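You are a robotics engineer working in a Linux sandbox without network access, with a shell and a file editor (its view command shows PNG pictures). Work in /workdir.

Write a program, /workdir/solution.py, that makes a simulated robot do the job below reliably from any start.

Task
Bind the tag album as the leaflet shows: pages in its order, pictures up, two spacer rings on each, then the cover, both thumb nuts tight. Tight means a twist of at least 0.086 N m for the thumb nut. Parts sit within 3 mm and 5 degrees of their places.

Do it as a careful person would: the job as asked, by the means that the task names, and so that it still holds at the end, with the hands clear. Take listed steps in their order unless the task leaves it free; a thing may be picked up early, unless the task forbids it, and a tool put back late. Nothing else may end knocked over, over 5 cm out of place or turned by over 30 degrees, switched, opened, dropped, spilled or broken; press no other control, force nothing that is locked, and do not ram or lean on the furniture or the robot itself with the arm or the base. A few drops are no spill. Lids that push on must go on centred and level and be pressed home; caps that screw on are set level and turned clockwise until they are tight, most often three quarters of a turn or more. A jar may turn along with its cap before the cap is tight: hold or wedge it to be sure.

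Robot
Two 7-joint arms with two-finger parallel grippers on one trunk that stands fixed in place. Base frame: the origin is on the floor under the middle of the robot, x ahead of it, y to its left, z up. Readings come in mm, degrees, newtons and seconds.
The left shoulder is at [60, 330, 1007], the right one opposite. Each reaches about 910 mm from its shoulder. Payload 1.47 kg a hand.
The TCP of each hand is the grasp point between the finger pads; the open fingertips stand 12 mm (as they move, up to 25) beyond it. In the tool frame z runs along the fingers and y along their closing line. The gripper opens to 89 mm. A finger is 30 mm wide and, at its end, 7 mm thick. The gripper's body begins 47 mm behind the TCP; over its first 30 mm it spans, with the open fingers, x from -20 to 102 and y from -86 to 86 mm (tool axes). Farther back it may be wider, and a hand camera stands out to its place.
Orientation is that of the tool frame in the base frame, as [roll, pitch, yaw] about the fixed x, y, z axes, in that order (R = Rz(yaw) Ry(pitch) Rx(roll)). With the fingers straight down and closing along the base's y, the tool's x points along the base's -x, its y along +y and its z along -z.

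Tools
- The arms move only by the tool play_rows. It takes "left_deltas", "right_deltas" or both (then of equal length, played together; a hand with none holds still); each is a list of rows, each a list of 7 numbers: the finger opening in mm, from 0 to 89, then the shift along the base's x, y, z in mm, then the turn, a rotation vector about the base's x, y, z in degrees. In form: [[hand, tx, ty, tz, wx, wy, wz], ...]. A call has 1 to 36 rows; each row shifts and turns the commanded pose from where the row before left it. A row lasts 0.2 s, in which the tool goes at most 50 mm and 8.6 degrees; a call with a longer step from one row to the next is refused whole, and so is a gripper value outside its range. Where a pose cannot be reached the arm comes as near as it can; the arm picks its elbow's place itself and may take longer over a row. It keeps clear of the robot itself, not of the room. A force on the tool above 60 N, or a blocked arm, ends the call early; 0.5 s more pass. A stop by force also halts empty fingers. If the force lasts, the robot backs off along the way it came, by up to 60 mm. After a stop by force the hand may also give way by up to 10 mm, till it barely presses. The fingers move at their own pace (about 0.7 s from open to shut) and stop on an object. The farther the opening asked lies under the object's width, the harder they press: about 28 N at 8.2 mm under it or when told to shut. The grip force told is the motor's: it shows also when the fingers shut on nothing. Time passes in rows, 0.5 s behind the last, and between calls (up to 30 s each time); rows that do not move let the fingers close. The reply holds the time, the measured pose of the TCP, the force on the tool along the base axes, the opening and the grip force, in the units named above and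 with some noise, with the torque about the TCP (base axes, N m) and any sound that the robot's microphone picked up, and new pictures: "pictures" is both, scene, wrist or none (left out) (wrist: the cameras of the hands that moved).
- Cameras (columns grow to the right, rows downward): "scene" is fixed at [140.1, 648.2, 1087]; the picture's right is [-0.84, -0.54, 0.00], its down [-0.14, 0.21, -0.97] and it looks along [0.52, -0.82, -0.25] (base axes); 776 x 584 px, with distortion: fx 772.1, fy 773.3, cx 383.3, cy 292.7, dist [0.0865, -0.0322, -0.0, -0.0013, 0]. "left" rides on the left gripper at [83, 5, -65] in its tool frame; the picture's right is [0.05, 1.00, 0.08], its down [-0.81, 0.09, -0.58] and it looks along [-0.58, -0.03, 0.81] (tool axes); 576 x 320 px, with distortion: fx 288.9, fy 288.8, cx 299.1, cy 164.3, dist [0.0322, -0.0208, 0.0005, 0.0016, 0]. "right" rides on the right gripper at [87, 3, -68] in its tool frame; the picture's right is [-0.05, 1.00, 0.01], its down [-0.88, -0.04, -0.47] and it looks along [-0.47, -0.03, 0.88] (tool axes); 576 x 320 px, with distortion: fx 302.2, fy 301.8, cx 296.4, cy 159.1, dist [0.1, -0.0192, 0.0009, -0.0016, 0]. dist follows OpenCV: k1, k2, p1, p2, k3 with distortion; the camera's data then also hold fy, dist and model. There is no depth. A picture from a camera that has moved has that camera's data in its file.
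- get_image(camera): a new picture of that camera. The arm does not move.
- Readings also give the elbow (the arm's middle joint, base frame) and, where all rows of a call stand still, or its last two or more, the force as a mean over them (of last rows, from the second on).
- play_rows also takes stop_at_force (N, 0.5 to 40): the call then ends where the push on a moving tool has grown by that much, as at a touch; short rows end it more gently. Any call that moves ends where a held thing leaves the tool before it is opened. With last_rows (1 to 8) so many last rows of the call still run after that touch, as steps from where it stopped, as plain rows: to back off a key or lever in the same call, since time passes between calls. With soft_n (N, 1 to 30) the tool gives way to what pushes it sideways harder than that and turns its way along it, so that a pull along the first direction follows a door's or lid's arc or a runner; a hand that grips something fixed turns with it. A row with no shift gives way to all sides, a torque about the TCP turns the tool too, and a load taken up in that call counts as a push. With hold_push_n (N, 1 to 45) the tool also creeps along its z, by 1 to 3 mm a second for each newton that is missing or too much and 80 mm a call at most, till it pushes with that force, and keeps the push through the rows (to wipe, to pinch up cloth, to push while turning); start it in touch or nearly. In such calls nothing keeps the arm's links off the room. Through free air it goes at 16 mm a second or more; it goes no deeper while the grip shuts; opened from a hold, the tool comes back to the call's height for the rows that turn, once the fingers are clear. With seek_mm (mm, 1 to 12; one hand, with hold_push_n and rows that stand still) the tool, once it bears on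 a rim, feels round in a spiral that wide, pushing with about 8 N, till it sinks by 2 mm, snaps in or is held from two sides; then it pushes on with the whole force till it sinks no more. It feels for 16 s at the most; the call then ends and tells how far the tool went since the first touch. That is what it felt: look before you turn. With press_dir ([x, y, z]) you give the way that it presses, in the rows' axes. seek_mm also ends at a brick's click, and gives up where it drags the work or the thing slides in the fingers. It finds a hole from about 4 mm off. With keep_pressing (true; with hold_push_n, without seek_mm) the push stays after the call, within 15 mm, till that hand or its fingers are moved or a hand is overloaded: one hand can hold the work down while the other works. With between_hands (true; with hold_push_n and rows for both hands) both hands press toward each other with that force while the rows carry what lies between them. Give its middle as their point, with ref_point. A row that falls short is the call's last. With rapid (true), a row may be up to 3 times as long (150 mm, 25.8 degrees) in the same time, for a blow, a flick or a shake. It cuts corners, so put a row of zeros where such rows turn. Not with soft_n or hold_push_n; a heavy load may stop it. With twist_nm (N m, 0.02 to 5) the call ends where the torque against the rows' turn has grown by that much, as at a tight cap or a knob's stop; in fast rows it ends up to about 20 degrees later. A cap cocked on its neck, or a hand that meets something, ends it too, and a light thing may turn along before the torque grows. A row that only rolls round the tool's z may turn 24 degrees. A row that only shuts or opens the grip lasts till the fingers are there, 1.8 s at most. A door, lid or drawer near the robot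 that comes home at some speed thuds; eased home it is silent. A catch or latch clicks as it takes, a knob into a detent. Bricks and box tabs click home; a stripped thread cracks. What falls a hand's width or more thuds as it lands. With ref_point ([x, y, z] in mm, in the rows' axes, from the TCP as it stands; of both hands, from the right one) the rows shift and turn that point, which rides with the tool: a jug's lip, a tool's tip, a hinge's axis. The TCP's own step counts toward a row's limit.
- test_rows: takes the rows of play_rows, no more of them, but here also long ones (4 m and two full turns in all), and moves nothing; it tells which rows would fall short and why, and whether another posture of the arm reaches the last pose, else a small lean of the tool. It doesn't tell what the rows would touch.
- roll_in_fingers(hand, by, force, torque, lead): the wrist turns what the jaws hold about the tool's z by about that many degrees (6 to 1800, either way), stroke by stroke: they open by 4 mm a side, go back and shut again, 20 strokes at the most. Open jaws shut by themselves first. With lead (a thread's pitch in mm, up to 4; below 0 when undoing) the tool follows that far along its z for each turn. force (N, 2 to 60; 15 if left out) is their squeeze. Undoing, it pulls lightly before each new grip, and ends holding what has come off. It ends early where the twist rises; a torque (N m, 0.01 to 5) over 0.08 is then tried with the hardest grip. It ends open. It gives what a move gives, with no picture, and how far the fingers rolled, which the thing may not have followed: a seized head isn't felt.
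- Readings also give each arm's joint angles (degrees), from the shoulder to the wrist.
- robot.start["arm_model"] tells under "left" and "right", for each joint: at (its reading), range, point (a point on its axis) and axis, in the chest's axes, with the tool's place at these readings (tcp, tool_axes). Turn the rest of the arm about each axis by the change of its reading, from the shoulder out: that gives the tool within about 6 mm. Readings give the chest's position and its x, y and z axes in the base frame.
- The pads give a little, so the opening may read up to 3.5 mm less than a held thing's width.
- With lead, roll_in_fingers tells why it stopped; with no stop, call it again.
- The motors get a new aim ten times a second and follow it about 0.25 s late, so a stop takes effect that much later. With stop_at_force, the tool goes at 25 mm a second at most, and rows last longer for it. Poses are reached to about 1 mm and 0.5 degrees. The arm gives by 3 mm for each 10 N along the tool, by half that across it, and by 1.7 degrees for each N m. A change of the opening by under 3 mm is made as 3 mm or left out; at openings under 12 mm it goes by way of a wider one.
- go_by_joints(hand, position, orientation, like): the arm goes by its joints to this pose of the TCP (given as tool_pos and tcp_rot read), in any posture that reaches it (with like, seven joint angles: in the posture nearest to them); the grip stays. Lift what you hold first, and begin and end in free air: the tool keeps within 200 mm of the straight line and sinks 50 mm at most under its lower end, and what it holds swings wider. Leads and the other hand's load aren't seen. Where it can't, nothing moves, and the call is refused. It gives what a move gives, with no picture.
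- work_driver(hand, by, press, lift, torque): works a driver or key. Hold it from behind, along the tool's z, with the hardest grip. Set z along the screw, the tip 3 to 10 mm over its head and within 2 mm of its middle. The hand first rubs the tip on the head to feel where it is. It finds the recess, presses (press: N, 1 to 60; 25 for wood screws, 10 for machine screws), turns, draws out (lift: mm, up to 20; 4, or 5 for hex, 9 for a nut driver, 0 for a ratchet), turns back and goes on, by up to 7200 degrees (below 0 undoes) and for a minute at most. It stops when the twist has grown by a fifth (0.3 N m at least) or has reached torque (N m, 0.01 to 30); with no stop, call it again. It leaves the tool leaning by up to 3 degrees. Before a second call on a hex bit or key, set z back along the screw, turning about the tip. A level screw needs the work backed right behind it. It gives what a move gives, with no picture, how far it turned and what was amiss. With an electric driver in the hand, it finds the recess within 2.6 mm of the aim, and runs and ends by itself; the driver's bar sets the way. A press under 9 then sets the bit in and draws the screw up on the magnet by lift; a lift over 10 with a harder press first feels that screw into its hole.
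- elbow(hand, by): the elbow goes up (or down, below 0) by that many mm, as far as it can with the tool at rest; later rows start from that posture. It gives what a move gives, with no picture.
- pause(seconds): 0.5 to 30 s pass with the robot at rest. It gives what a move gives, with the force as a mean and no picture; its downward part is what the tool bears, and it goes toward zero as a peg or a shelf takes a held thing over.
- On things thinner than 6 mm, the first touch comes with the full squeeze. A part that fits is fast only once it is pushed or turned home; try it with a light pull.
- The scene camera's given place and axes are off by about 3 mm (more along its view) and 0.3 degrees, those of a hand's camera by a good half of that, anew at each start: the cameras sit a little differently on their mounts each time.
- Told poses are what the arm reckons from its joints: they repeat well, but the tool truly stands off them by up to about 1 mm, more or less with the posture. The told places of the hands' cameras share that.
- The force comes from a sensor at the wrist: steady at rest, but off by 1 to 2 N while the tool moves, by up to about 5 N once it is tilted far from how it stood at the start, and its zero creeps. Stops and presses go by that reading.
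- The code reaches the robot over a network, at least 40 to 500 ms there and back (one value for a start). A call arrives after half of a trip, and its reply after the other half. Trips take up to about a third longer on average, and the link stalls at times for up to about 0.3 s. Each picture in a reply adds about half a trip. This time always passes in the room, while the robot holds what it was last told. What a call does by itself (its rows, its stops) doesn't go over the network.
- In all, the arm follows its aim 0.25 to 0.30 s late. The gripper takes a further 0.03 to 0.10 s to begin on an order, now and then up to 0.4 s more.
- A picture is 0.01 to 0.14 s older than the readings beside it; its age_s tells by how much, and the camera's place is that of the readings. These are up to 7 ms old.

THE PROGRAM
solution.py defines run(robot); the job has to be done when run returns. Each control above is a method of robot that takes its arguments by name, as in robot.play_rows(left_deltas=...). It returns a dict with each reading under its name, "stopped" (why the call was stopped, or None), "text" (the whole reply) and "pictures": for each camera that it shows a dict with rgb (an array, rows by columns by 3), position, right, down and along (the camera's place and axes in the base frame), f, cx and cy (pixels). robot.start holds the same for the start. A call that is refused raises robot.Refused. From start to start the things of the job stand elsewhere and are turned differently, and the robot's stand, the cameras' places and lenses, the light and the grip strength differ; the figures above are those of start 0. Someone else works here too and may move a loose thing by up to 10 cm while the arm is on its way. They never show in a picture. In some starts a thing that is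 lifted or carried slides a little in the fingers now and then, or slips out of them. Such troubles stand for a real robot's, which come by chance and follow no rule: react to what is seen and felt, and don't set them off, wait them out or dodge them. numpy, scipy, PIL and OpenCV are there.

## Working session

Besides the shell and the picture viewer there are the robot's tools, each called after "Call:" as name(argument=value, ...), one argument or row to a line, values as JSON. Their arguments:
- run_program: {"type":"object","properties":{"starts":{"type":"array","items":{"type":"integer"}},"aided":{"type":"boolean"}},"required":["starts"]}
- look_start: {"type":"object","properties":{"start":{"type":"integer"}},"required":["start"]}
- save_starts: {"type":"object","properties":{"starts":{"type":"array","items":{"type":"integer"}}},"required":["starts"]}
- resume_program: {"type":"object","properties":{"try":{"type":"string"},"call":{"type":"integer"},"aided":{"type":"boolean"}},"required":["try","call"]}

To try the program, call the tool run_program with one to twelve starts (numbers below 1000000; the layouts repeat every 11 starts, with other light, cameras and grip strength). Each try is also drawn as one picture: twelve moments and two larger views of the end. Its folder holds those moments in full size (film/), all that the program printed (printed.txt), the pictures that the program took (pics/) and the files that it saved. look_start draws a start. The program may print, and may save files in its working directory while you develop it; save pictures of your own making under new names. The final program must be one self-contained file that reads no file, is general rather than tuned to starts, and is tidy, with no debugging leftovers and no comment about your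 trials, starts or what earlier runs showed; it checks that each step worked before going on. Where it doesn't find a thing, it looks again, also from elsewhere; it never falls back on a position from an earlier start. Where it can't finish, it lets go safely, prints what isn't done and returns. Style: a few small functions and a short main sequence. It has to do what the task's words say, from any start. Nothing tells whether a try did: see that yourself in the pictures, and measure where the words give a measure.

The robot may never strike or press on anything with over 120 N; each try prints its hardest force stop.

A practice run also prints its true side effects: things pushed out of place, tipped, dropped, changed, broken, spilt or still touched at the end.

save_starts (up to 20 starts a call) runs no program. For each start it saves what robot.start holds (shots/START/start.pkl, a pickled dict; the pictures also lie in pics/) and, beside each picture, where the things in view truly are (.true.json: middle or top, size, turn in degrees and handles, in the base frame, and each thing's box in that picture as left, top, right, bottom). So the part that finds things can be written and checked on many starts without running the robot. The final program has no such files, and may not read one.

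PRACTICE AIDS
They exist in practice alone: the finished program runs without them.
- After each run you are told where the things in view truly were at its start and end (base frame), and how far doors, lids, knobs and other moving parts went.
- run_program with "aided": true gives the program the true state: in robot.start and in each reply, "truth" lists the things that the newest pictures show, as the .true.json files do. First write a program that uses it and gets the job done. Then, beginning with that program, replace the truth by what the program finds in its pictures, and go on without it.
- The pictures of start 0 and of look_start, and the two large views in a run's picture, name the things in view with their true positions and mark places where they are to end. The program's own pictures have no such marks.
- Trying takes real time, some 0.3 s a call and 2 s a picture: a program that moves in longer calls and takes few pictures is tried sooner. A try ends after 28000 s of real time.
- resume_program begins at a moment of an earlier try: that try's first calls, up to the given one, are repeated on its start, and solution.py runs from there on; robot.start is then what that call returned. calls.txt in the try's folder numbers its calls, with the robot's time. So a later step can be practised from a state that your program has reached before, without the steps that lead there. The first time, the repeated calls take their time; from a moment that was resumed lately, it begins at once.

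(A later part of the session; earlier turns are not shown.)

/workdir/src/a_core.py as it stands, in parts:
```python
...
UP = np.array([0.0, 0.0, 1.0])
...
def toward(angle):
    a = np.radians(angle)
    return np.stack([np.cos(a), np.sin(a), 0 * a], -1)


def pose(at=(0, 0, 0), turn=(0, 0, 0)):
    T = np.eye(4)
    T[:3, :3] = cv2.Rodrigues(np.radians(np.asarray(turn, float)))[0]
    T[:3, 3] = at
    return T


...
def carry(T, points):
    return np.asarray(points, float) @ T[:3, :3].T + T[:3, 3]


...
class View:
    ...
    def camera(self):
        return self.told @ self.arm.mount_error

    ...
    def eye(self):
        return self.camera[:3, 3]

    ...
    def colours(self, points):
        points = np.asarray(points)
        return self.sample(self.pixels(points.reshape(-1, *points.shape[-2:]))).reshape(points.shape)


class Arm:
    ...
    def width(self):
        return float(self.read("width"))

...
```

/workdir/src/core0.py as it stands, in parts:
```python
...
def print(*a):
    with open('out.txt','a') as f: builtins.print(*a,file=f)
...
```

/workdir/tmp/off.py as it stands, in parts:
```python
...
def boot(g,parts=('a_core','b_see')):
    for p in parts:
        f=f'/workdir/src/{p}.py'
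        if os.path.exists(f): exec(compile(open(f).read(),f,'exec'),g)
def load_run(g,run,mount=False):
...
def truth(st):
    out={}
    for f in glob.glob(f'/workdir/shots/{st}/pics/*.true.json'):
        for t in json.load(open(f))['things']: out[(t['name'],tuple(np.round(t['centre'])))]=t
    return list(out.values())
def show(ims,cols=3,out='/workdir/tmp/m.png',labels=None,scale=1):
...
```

View /workdir/tmp/m.png

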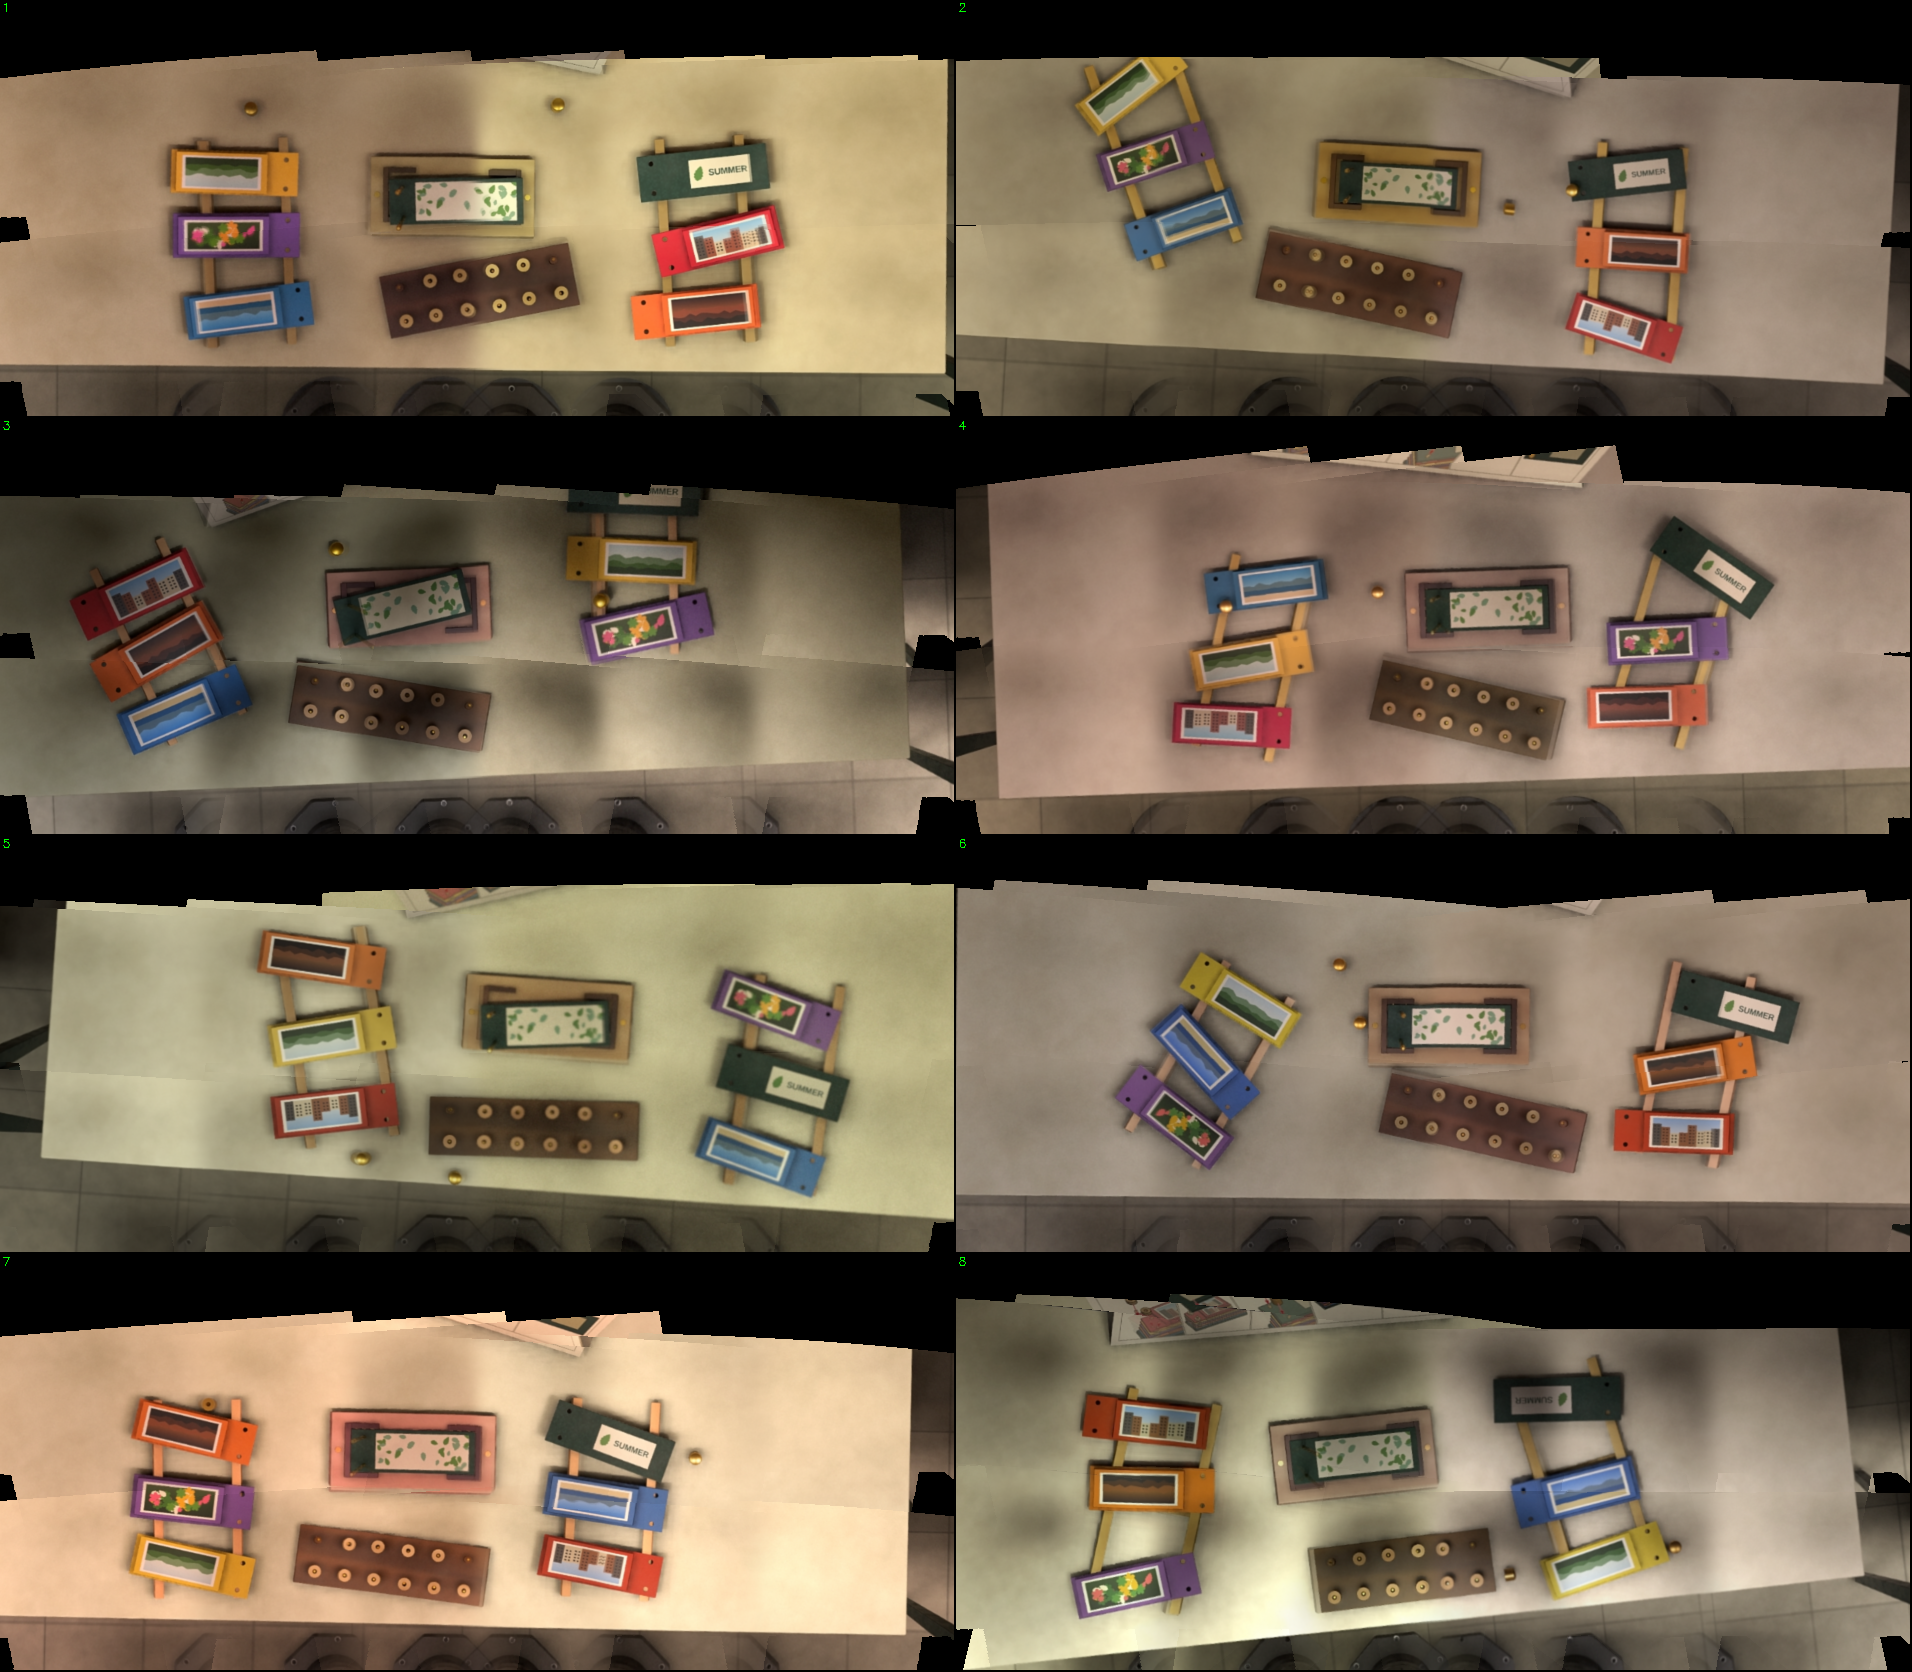

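```bash
cd /workdir && ls pics | head -40; cat > tmp/t2.py <<'E'
import sys;sys.path.insert(0,'tmp')
from off import *
boot(globals())
ims=[];L=[]
for st in range(11):
    arms,V=load_run(globals(),f'010_start{st}')
    J=[v for v in V if 'jig' in v.tag]
    ims.append(J[0].picture['rgb']);L.append(st)
show(ims,3,labels=L)
E
python3 tmp/t2.py
```

```text
(no output)
```

View /workdir/tmp/m.png

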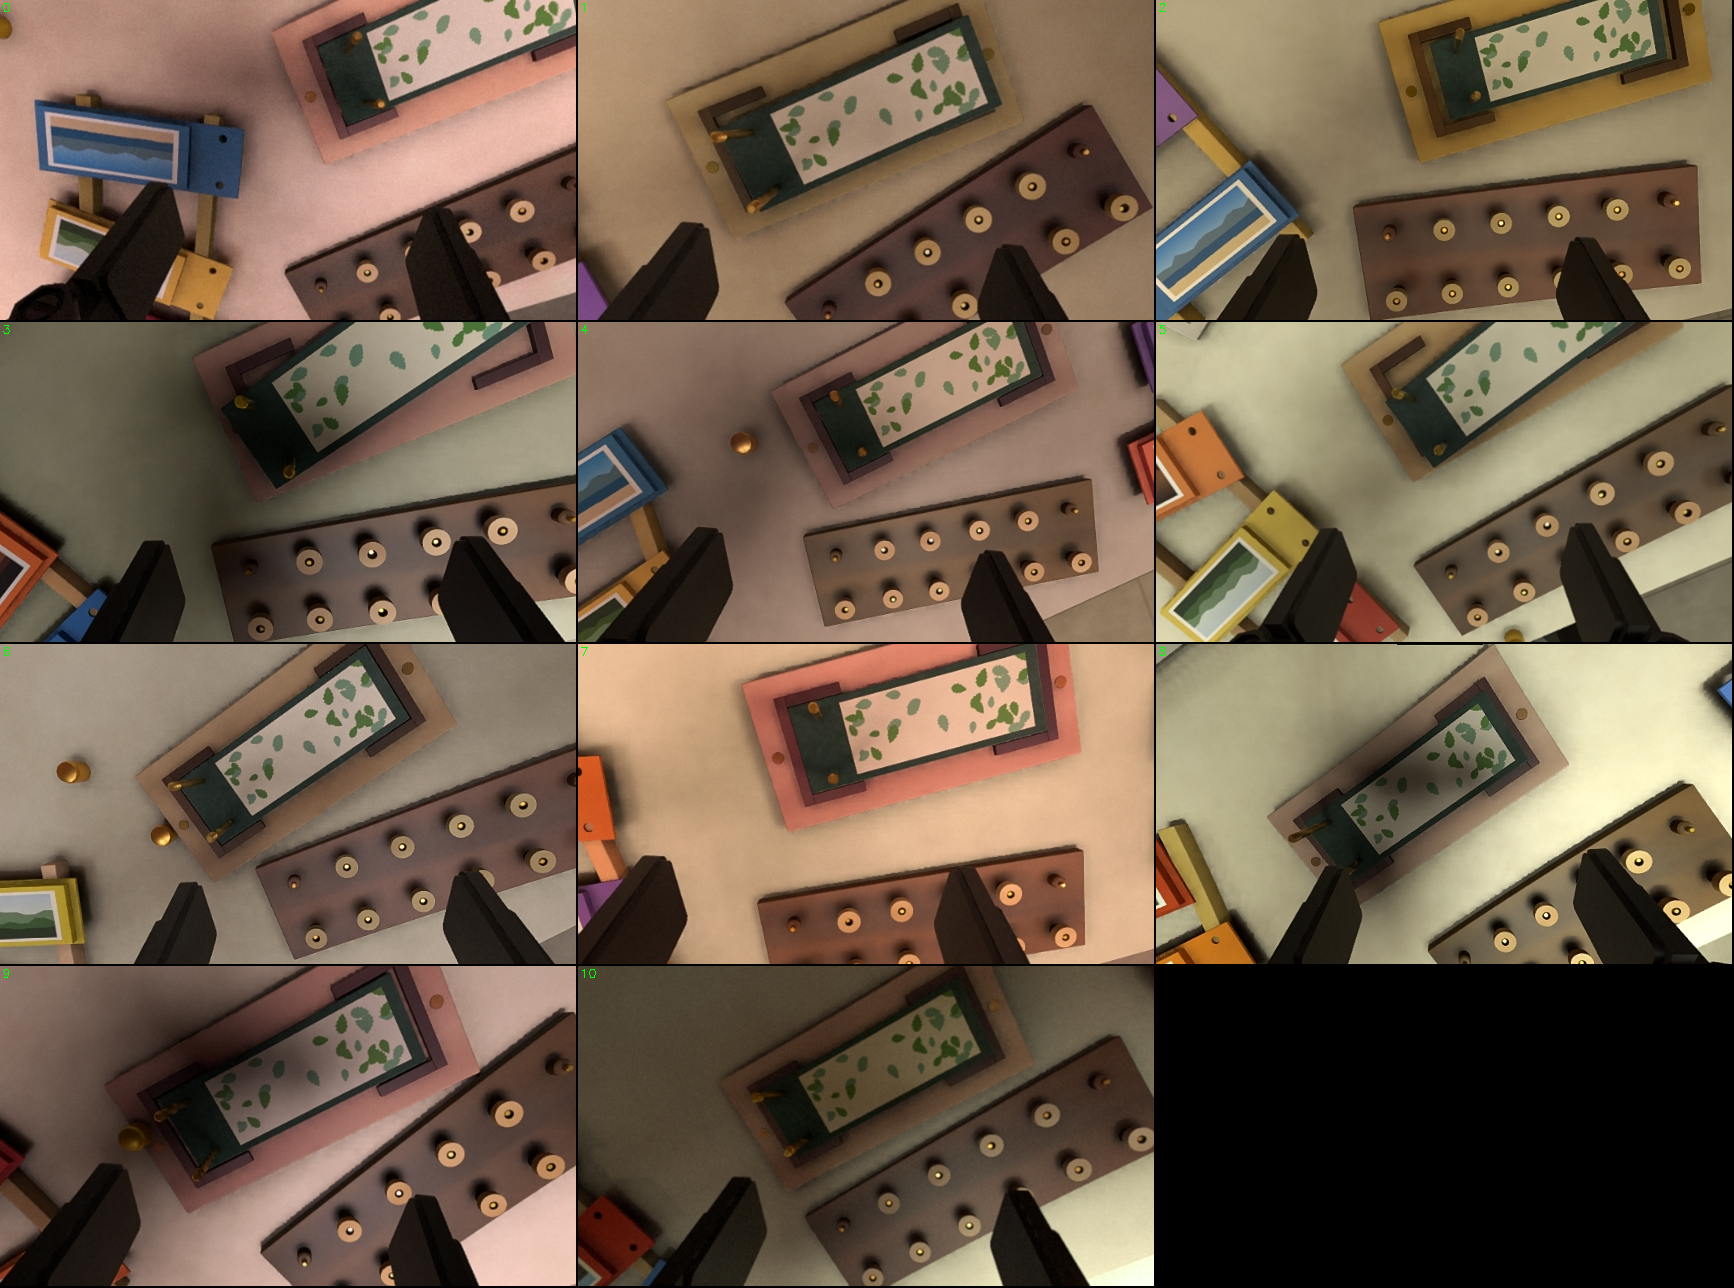

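```bash
cd /workdir && cat > tmp/t3.py <<'E'
import sys;sys.path.insert(0,'tmp')
from off import *
for st in range(20):
    T=truth(st)
    r=[t for t in T if t['name']=='spacer ring']
    p=[t for t in T if 'page' in t['name']];c=[t for t in T if 'cover' in t['name']]
    print(st,st%11,'ring',r[0]['size'],r[0]['foot_top_z'],'page',p[0]['size'],p[0]['foot_top_z'],'cover',c and (c[0]['size'],c[0]['foot_top_z']),{t['name'] for t in T}-{t['name'] for t in r+p+c},'tilts',[t['tilt'] for t in p+c])
E
python3 tmp/t3.py; cat > tmp/t2.py <<'E'
import sys;sys.path.insert(0,'tmp')
from off import *
boot(globals())
C=[(712,-160),(720,30),(725,55),(725,65),(722,-75),(725,-85),(730,-25),(710,55),(712,110),(700,-125),(722,100)]
ims=[];L=[]
for st in range(11):
    arms,V=load_run(globals(),f'010_start{st}')
    z=np.mean([t['foot_top_z'][1] for t in truth(st) if t['name']=='spacer ring'])-4
    x,y=np.mgrid[80:-80:-.5,150:-150:-.5]
    P=np.dstack([x+C[st][0]+5,y+C[st][1],0*x+z])
    v=max([v for v in V if 'survey' in v.tag],key=lambda v:np.isfinite(v.colours(P)).mean()-norm((v.eye-P[160,300])[:2])/2000)
    ims.append(v.colours(P)*1.2);L.append(st)
show(ims,3,labels=L)
E
python3 tmp/t2.py
```

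```text
0 0 ring [16.0, 16.0, 5.0] [758.0, 763.0] page [155.0, 54.0, 7.0] [755.0, 762.0] cover ([159.0, 56.0, 5.0], [755.0, 760.0]) set() tilts [0, 0, 0, 0, 0, 0]
1 1 ring [17.0, 17.0, 5.0] [754.0, 759.0] page [165.0, 57.0, 7.0] [750.0, 757.0] cover ([169.0, 59.0, 5.0], [750.0, 755.0]) set() tilts [0, 0, 0, 0, 0, 0]
2 2 ring [15.0, 15.0, 5.0] [750.0, 755.0] page [147.0, 51.0, 6.0] [745.0, 752.0] cover ([151.0, 53.0, 5.0], [745.0, 750.0]) set() tilts [0, 0, 0, 0, 0, 0]
3 3 ring [17.0, 17.0, 5.0] [761.0, 767.0] page [168.0, 58.0, 7.0] [756.0, 764.0] cover ([172.0, 60.0, 5.0], [756.0, 762.0]) set() tilts [0, 0, 0, 0, 0, 0]
4 4 ring [16.0, 16.0, 5.0] [747.0, 752.0] page [155.0, 54.0, 7.0] [742.0, 748.0] cover ([159.0, 56.0, 5.0], [742.0, 747.0]) set() tilts [0, 0, 0, 0, 0, 0]
5 5 ring [17.0, 17.0, 5.0] [759.0, 764.0] page [162.0, 56.0, 7.0] [754.0, 761.0] cover ([166.0, 58.0, 5.0], [754.0, 759.0]) set() tilts [0, 0, 0, 0, 0, 0]
6 6 ring [16.0, 16.0, 5.0] [759.0, 764.0] page [155.0, 54.0, 7.0] [757.0, 763.0] cover ([159.0, 56.0, 5.0], [757.0, 762.0]) set() tilts [0, 0, 0, 0, 0, 0]
7 7 ring [16.0, 16.0, 5.0] [757.0, 762.0] page [157.0, 54.0, 7.0] [754.0, 760.0] cover ([161.0, 56.0, 5.0], [754.0, 759.0]) set() tilts [0, 0, 0, 0, 0, 0]
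8 8 ring [16.0, 16.0, 5.0] [763.0, 768.0] page [161.0, 56.0, 7.0] [758.0, 765.0] cover ([165.0, 58.0, 5.0], [758.0, 763.0]) set() tilts [0, 0, 0, 0, 0, 0]
9 9 ring [16.0, 16.0, 5.0] [764.0, 769.0] page [152.0, 53.0, 7.0] [759.0, 765.0] cover ([156.0, 54.0, 5.0], [759.0, 764.0]) set() tilts [0, 0, 0, 0, 0, 0]
10 10 ring [16.0, 16.0, 5.0] [751.0, 756.0] page [159.0, 55.0, 7.0] [747.0, 754.0] cover ([164.0, 57.0, 5.0], [747.0, 752.0]) set() tilts [0, 0, 0, 0, 0, 0]
11 0 ring [16.0, 16.0, 5.0] [758.0, 763.0] page [155.0, 54.0, 7.0] [755.0, 762.0] cover ([159.0, 56.0, 5.0], [755.0, 760.0]) set() tilts [0, 0, 0, 0, 0, 0]
12 1 ring [17.0, 17.0, 5.0] [754.0, 759.0] page [165.0, 57.0, 7.0] [750.0, 757.0] cover ([169.0, 59.0, 5.0], [750.0, 755.0]) set() tilts [0, 0, 0, 0, 0, 0]
13 2 ring [15.0, 15.0, 5.0] [750.0, 755.0] page [147.0, 51.0, 6.0] [745.0, 752.0] cover ([151.0, 53.0, 5.0], [745.0, 750.0]) set() tilts [0, 0, 0, 0, 0, 0]
14 3 ring [17.0, 17.0, 5.0] [761.0, 767.0] page [168.0, 58.0, 7.0] [756.0, 764.0] cover ([172.0, 60.0, 5.0], [756.0, 762.0]) set() tilts [0, 0, 0, 0, 0, 0]
15 4 ring [16.0, 16.0, 5.0] [747.0, 752.0] page [155.0, 54.0, 7.0] [742.0, 748.0] cover ([159.0, 56.0, 5.0], [742.0, 747.0]) set() tilts [0, 0, 0, 0, 0, 0]
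16 5 ring [17.0, 17.0, 5.0] [759.0, 764.0] page [162.0, 56.0, 7.0] [754.0, 761.0] cover ([166.0, 58.0, 5.0], [754.0, 759.0]) set() tilts [0, 0, 0, 0, 0, 0]
17 6 ring [16.0, 16.0, 5.0] [759.0, 764.0] page [155.0, 54.0, 7.0] [757.0, 763.0] cover ([159.0, 56.0, 5.0], [757.0, 762.0]) set() tilts [0, 0, 0, 0, 0, 0]
18 7 ring [16.0, 16.0, 5.0] [757.0, 762.0] page [157.0, 54.0, 7.0] [754.0, 760.0] cover ([161.0, 56.0, 5.0], [754.0, 759.0]) set() tilts [0, 0, 0, 0, 0, 0]
19 8 ring [16.0, 16.0, 5.0] [763.0, 768.0] page [161.0, 56.0, 7.0] [758.0, 765.0] cover ([165.0, 58.0, 5.0], [758.0, 763.0]) set() tilts [0, 0, 0, 0, 0, 0]
```

View /workdir/tmp/m.png

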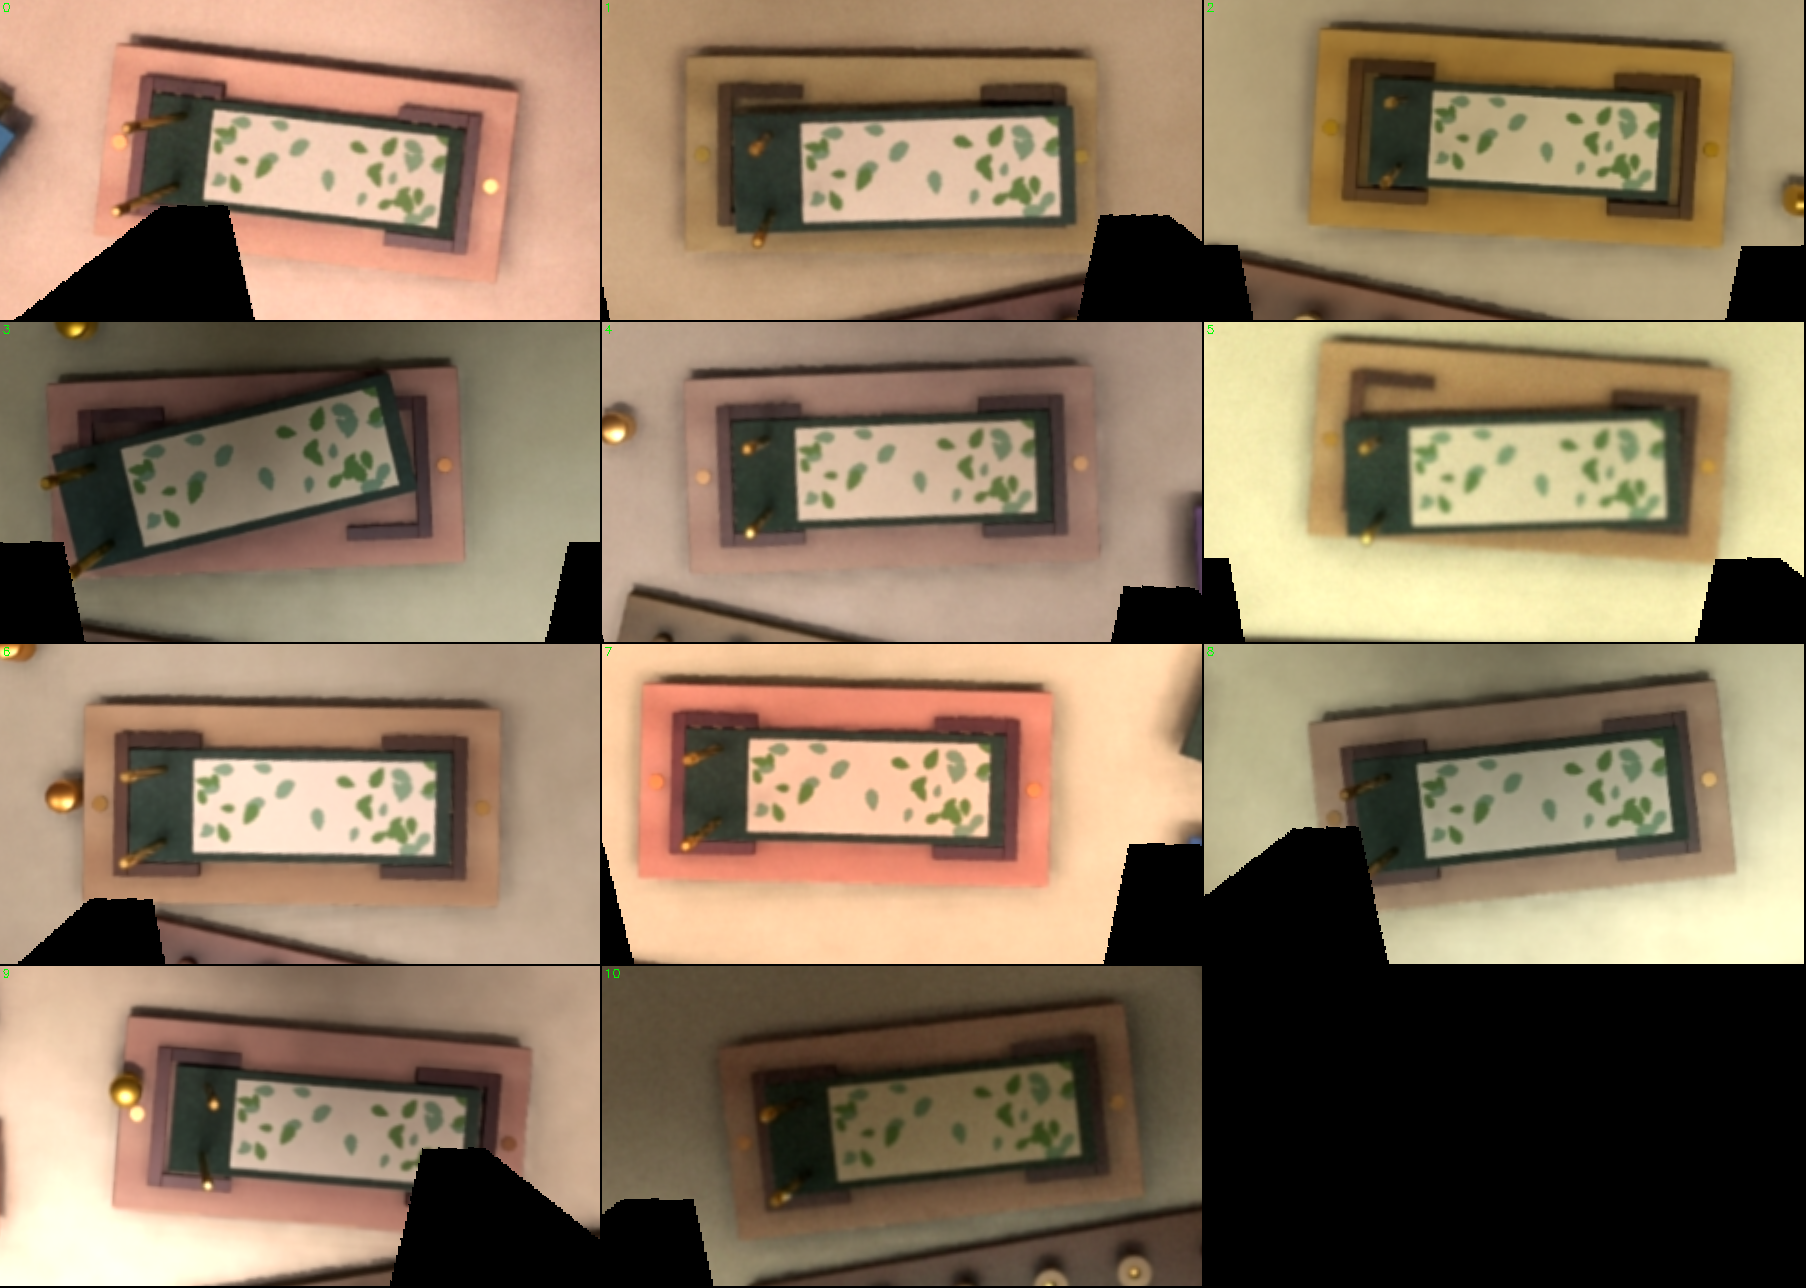

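Call:
look_start(
  start=3,
)

```text
t: 0.0
left_tool_pos: [346.5, 306.4, 1104.8]
left_tcp_rot: [-179.9, 0.1, 179.9]
left_wrist_force: [0.0, 0.0, 0.0]
left_wrist_torque: [0.0, 0.0, 0.0]
left_width: 88.8
left_grip_force: 0.0
left_joint angles: [50.0, -43.8, -27.7, 125.4, -18.8, 94.6, -152.5]
left_elbow: [-29.9, 474.9, 1251.0]
right_tool_pos: [456.4, -77.8, 999.7]
right_tcp_rot: [180.0, 0.0, 179.9]
right_wrist_force: [0.0, 0.0, 0.0]
right_wrist_torque: [0.0, 0.0, 0.0]
right_width: 88.8
right_grip_force: 0.1
right_joint angles: [26.6, -1.0, 5.8, 112.7, 0.1, 68.4, -147.6]
right_elbow: [99.9, -304.1, 1300.8]
chest position: [0.3, -0.2, 1007.0]
chest axes: [[1.0, -0.0004, 0.0], [0.0004, 1.0, 0.0], [0.0, 0.0, 1.0]]
pictures: runs/011_start3/pics/000_scene.png, runs/011_start3/pics/000_right.png, runs/011_start3/pics/000_left.png
```

```bash
cd /workdir && python3 - <<'E'
import cv2
im=cv2.imread('runs/011_start3/pics/000_scene.png');cv2.imwrite('tmp/m.png',cv2.resize(im[120:584,0:776],None,fx=2,fy=2,interpolation=cv2.INTER_CUBIC))
E
```

```text
(no output)
```

View /workdir/tmp/m.png

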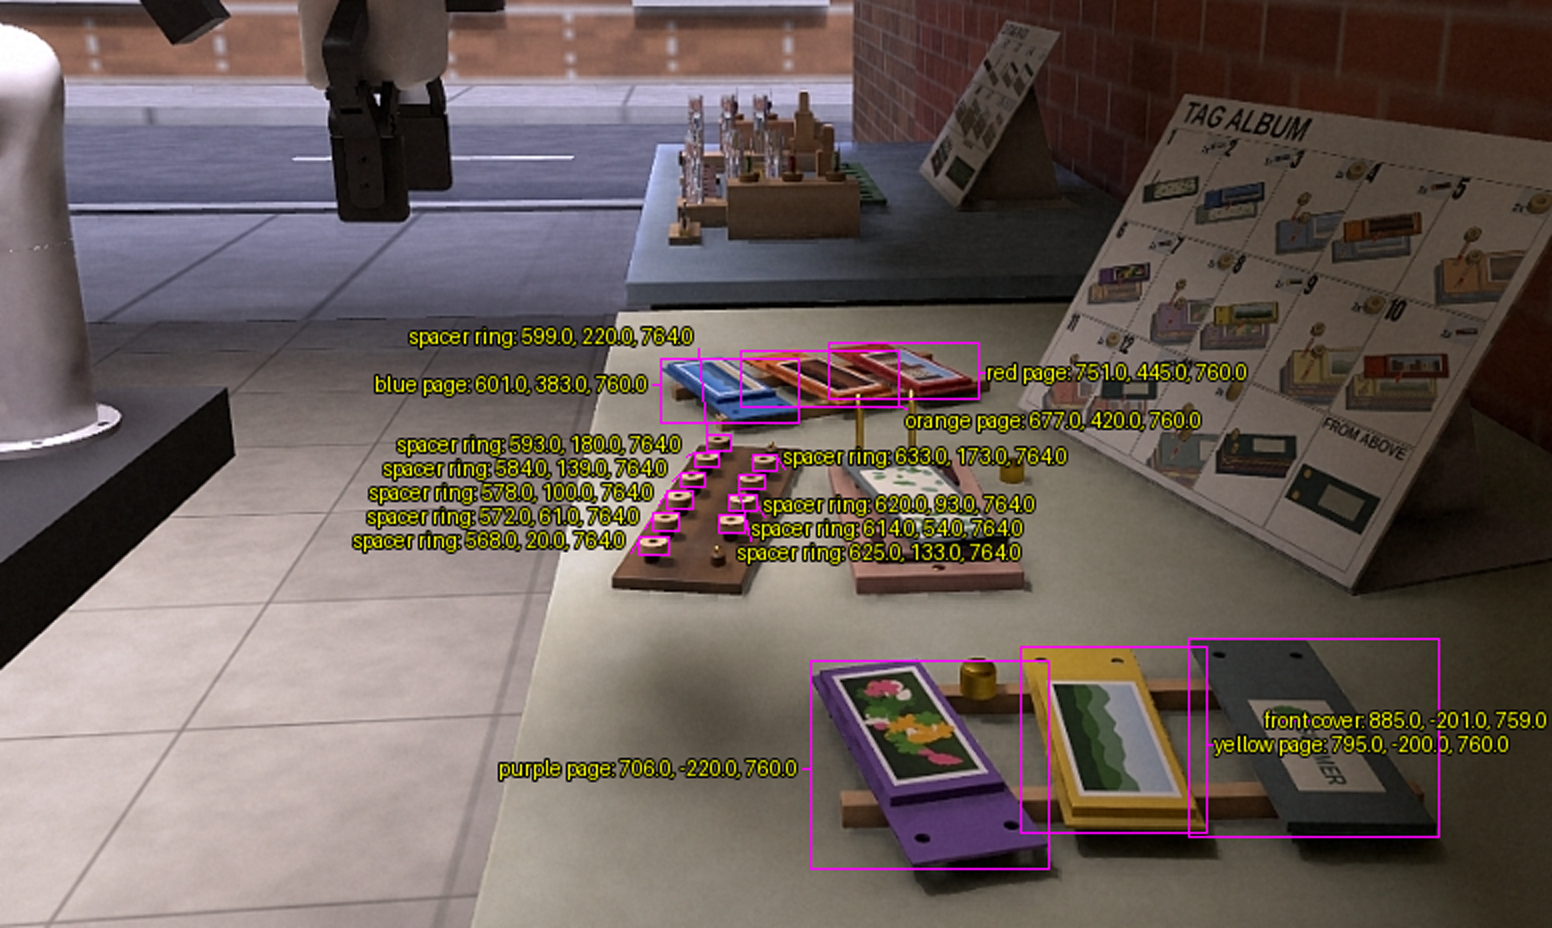

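```bash
cd /workdir && cat > src/b_see.py <<'E'


# ---------------------------------------------------------------- seeing

def on_level(eye, point, z):
    """Where the ray from the eye through the point meets the level z."""
    return eye + (point - eye) * (z - eye[2]) / (point[2] - eye[2])


def from_above(view, z):
    """The picture laid onto the level z: its colours, the places of its cells and their spacing."""
    middle = on_level(view.eye, view.eye + view.camera[:3, 2], z)
    cell = norm(middle - view.eye) / 300
    places = middle + cell * np.dstack([*np.mgrid[-330:331, -330:331], np.zeros((661, 661))])
    return view.colours(places), places, cell


def white_panels(view, z):
    """Bright rectangles on the level z, each as its pose, length and width."""
    image, places, cell = from_above(view, z)
    white = np.nan_to_num((image / np.nanpercentile(image[::4, ::4], 80, axis=(0, 1))).min(2), nan=9)
    found = []
    for level in np.geomspace(0.2, 1.1, 14):
        for contour in cv2.findContours(np.uint8(white > level), cv2.RETR_LIST, cv2.CHAIN_APPROX_SIMPLE)[0]:
            area = cv2.contourArea(contour, True) * -cell ** 2
            if 1800 < area < 8000:
                centre, (a, b), angle = cv2.minAreaRect(np.float32(places[contour[:, 0, 1], contour[:, 0, 0], :2]))
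                if area > 0.88 * a * b and 1.9 < max(a, b) / min(a, b) < 2.8:
                    found.append((area / a / b, pose((*centre, z), UP * (angle + 90 * (b > a))), max(a, b), min(a, b)))
    kept=[]
    for f in sorted(found,key=lambda f:-f[0]):
        if all(norm(f[1][:3,3]-k[1][:3,3])>20 for k in kept): kept.append(f)
    return kept
E
cat > tmp/t4.py <<'E'
import sys;sys.path.insert(0,'tmp')
from off import *
import warnings;warnings.simplefilter('ignore')
boot(globals())
R=[]
for st in range(11):
    arms,V=load_run(globals(),f'010_start{st}')
    T=[t for t in truth(st) if t['name']!='spacer ring'];z=max(t['foot_top_z'][1] for t in T);s=[t for t in T if 'page' in t['name']][0]['size'][0]/155
    cnt={}
    t0=time.time()
    for v in V:
        if 'survey' not in v.tag and 'jig' not in v.tag: continue
        for f,P,a,b in white_panels(v,z):
            t=min(T,key=lambda t:norm(t['centre']-P[:3,3]));n=t['name'] if norm(t['centre']-P[:3,3])<35 else 'other'
            cnt[n]=cnt.get(n,0)+1
            if n!='other':
                if P[:3,0]@toward(t['yaw']+180)<0: P=P@pose(turn=UP*180)
            elif P[1,0]<0: P=P@pose(turn=UP*180)
            g=lambda xs,ys:v.colours(carry(P,[(x,y,0) for x in xs for y in ys]))
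            w=np.nanpercentile(g(np.linspace(-.45,.45,20)*a,(-b/2+1.3,b/2-1.3)),60,axis=0)
            c=np.nanmedian(g(a/2+np.arange(10,24,3),np.arange(-10,11,4)),0)/w
            pic=np.nanmedian(g(np.linspace(-.4,.4,20)*a,np.linspace(-.35,.35,8)*b),0)/w
            R.append((n,f,a/s,b/s,a/b,(P[:3,3]-t['centre'])@P[:3,0]/s,*c,*pic,*(c/c.max())))
    print(st,cnt,round(time.time()-t0,1))
for n in sorted({r[0] for r in R}):
    A=np.array([r[1:] for r in R if r[0]==n]);print(n,len(A));print(np.nanpercentile(A,[0,50,100],axis=0))
E
python3 tmp/t4.py
```

```text
0 {'blue page': 3, 'yellow page': 1, 'other': 3, 'orange page': 3, 'front cover': 1, 'purple page': 1} 1.3
1 {'blue page': 2, 'yellow page': 2, 'other': 4, 'orange page': 3, 'front cover': 3, 'red page': 1} 1.1
2 {'yellow page': 1, 'purple page': 2, 'other': 7, 'blue page': 1, 'front cover': 3, 'orange page': 1, 'red page': 2} 1.1
3 {'blue page': 2, 'orange page': 1, 'red page': 2, 'other': 3, 'purple page': 1, 'yellow page': 2} 1.0
4 {'yellow page': 3, 'red page': 3, 'blue page': 3, 'other': 5, 'front cover': 2, 'orange page': 3, 'purple page': 2} 1.0
5 {'yellow page': 2, 'orange page': 2, 'other': 7, 'red page': 2, 'blue page': 2, 'front cover': 3, 'purple page': 2} 1.0
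6 {'purple page': 3, 'blue page': 2, 'yellow page': 2, 'other': 4, 'red page': 3, 'front cover': 2, 'orange page': 2} 1.0
7 {'yellow page': 2, 'orange page': 2, 'other': 5, 'front cover': 3, 'red page': 3} 1.0
8 {'purple page': 2, 'red page': 2, 'front cover': 4, 'other': 4, 'orange page': 1, 'blue page': 1, 'yellow page': 2} 1.0
9 {'red page': 3, 'orange page': 1, 'other': 3, 'yellow page': 2, 'blue page': 1, 'front cover': 1} 1.0
10 {'blue page': 2, 'purple page': 2, 'other': 5, 'orange page': 2, 'front cover': 2, 'yellow page': 1} 1.0
blue page 19
[[  0.95  96.97  39.78   2.36 -17.46   0.17   0.29   0.44   0.38   0.55   0.59   0.36   0.63   1.  ]
 [  0.96  98.41  40.93   2.41 -15.28   0.34   0.53   0.69   0.48   0.65   0.65   0.49   0.73   1.  ]
 [  0.98 100.8   42.63   2.45 -13.72   0.46   0.58   0.83   0.62   0.8    0.78   0.57   0.82   1.  ]]
front cover 24
[[  0.95  73.45  33.43   2.12 -24.05   0.19   0.27   0.18   0.94   0.92   0.91   0.7    1.     0.66]
 [  0.96  75.51  34.8    2.16 -20.07   0.28   0.36   0.34   1.12   1.08   1.05   0.78   1.     0.96]
 [  0.99  76.94  35.97   2.22 -14.16   0.34   0.45   0.42   1.31   1.29   1.27   0.85   1.     0.99]]
orange page 21
[[  0.96  96.18  39.59   2.35 -21.77   0.69   0.38   0.01   0.3    0.19   0.07   1.     0.49   0.01]
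 [  0.96  98.21  40.99   2.4  -17.95   0.87   0.51   0.32   0.38   0.32   0.31   1.     0.59   0.34]
 [  0.98 100.5   42.56   2.45 -12.65   1.05   0.65   0.46   0.42   0.37   0.4    1.     0.7    0.49]]
other 50
[[   0.88   74.03   28.76    2.21 -284.63    0.09    0.12    0.1     0.81    0.8     0.73    0.66    0.75    0.51]
 [   0.96  120.22   47.15    2.55  219.24    0.25    0.33    0.31    1.1     1.1     1.07    0.76    1.      0.93]
 [   0.98  123.52   49.17    2.6   300.41    1.51    1.42    1.07    1.67    1.57    1.52    1.      1.      1.  ]]
purple page 15
[[  0.96  96.7   39.63   2.36 -18.88   0.39   0.24   0.45   0.35   0.4    0.1    0.81   0.54   1.  ]
 [  0.96  97.97  40.5    2.41 -15.89   0.56   0.41   0.66   0.43   0.46   0.28   0.85   0.65   1.  ]
 [  0.97  99.92  42.39   2.46 -14.21   0.67   0.52   0.75   0.52   0.59   0.38   0.92   0.71   1.  ]]
red page 21
[[  0.96  96.98  39.81   2.37 -21.41   0.57   0.16   0.14   0.5    0.64   0.63   1.     0.28   0.19]
 [  0.96  98.55  41.09   2.4  -17.54   0.77   0.32   0.28   0.66   0.8    0.74   1.     0.42   0.34]
 [  0.97  99.75  42.15   2.45 -12.72   0.88   0.4    0.44   0.75   0.9    0.88   1.     0.51   0.53]]
yellow page 20
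[[  0.95  96.35  39.97   2.36 -18.54   0.58   0.48   0.02   0.42   0.54   0.41   1.     0.79   0.03]
 [  0.96  98.    40.9    2.4  -17.12   0.92   0.79   0.35   0.48   0.61   0.53   1.     0.84   0.38]
 [  0.97  99.82  42.     2.43 -14.17   1.09   1.     0.49   0.57   0.66   0.62   1.     0.94   0.51]]
```

```bash
cd /workdir && cat > tmp/t5.py <<'E'
import sys;sys.path.insert(0,'tmp')
from off import *
import warnings;warnings.simplefilter('ignore')
boot(globals())
ims=[];L=[];tot=0
for st in range(11):
    arms,V=load_run(globals(),f'010_start{st}')
    T=[t for t in truth(st) if t['name']!='spacer ring'];z=max(t['foot_top_z'][1] for t in T);s=[t for t in T if 'page' in t['name']][0]['size'][0]/155
    for v in V[2:]:
        F=white_panels(v,z)
        for t in T:
            P=pose((*t['centre'][:2],z),UP*(t['yaw']+180))
            x,y=np.mgrid[-69:36:1.,-23:23:1.]
            if not np.isfinite(v.colours(carry(P,np.dstack([x,y,0*x])*s))).all(): continue
            tot+=1
            if not any(norm(f[1][:3,3]-P[:3,3])<35 for f in F):
                y,x=np.mgrid[-45:45:.5,-95:95:.5];ims.append(v.colours(carry(P,np.dstack([x,-y,0*x]))));L.append((st,v.id))
print(tot,len(ims))
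if ims: show(ims,4,labels=L)
E
python3 tmp/t5.py
```

```text
119 0
```

```bash
cd /workdir && python3 tmp/t1.py 0 9 10
```

```text
(no output)
```

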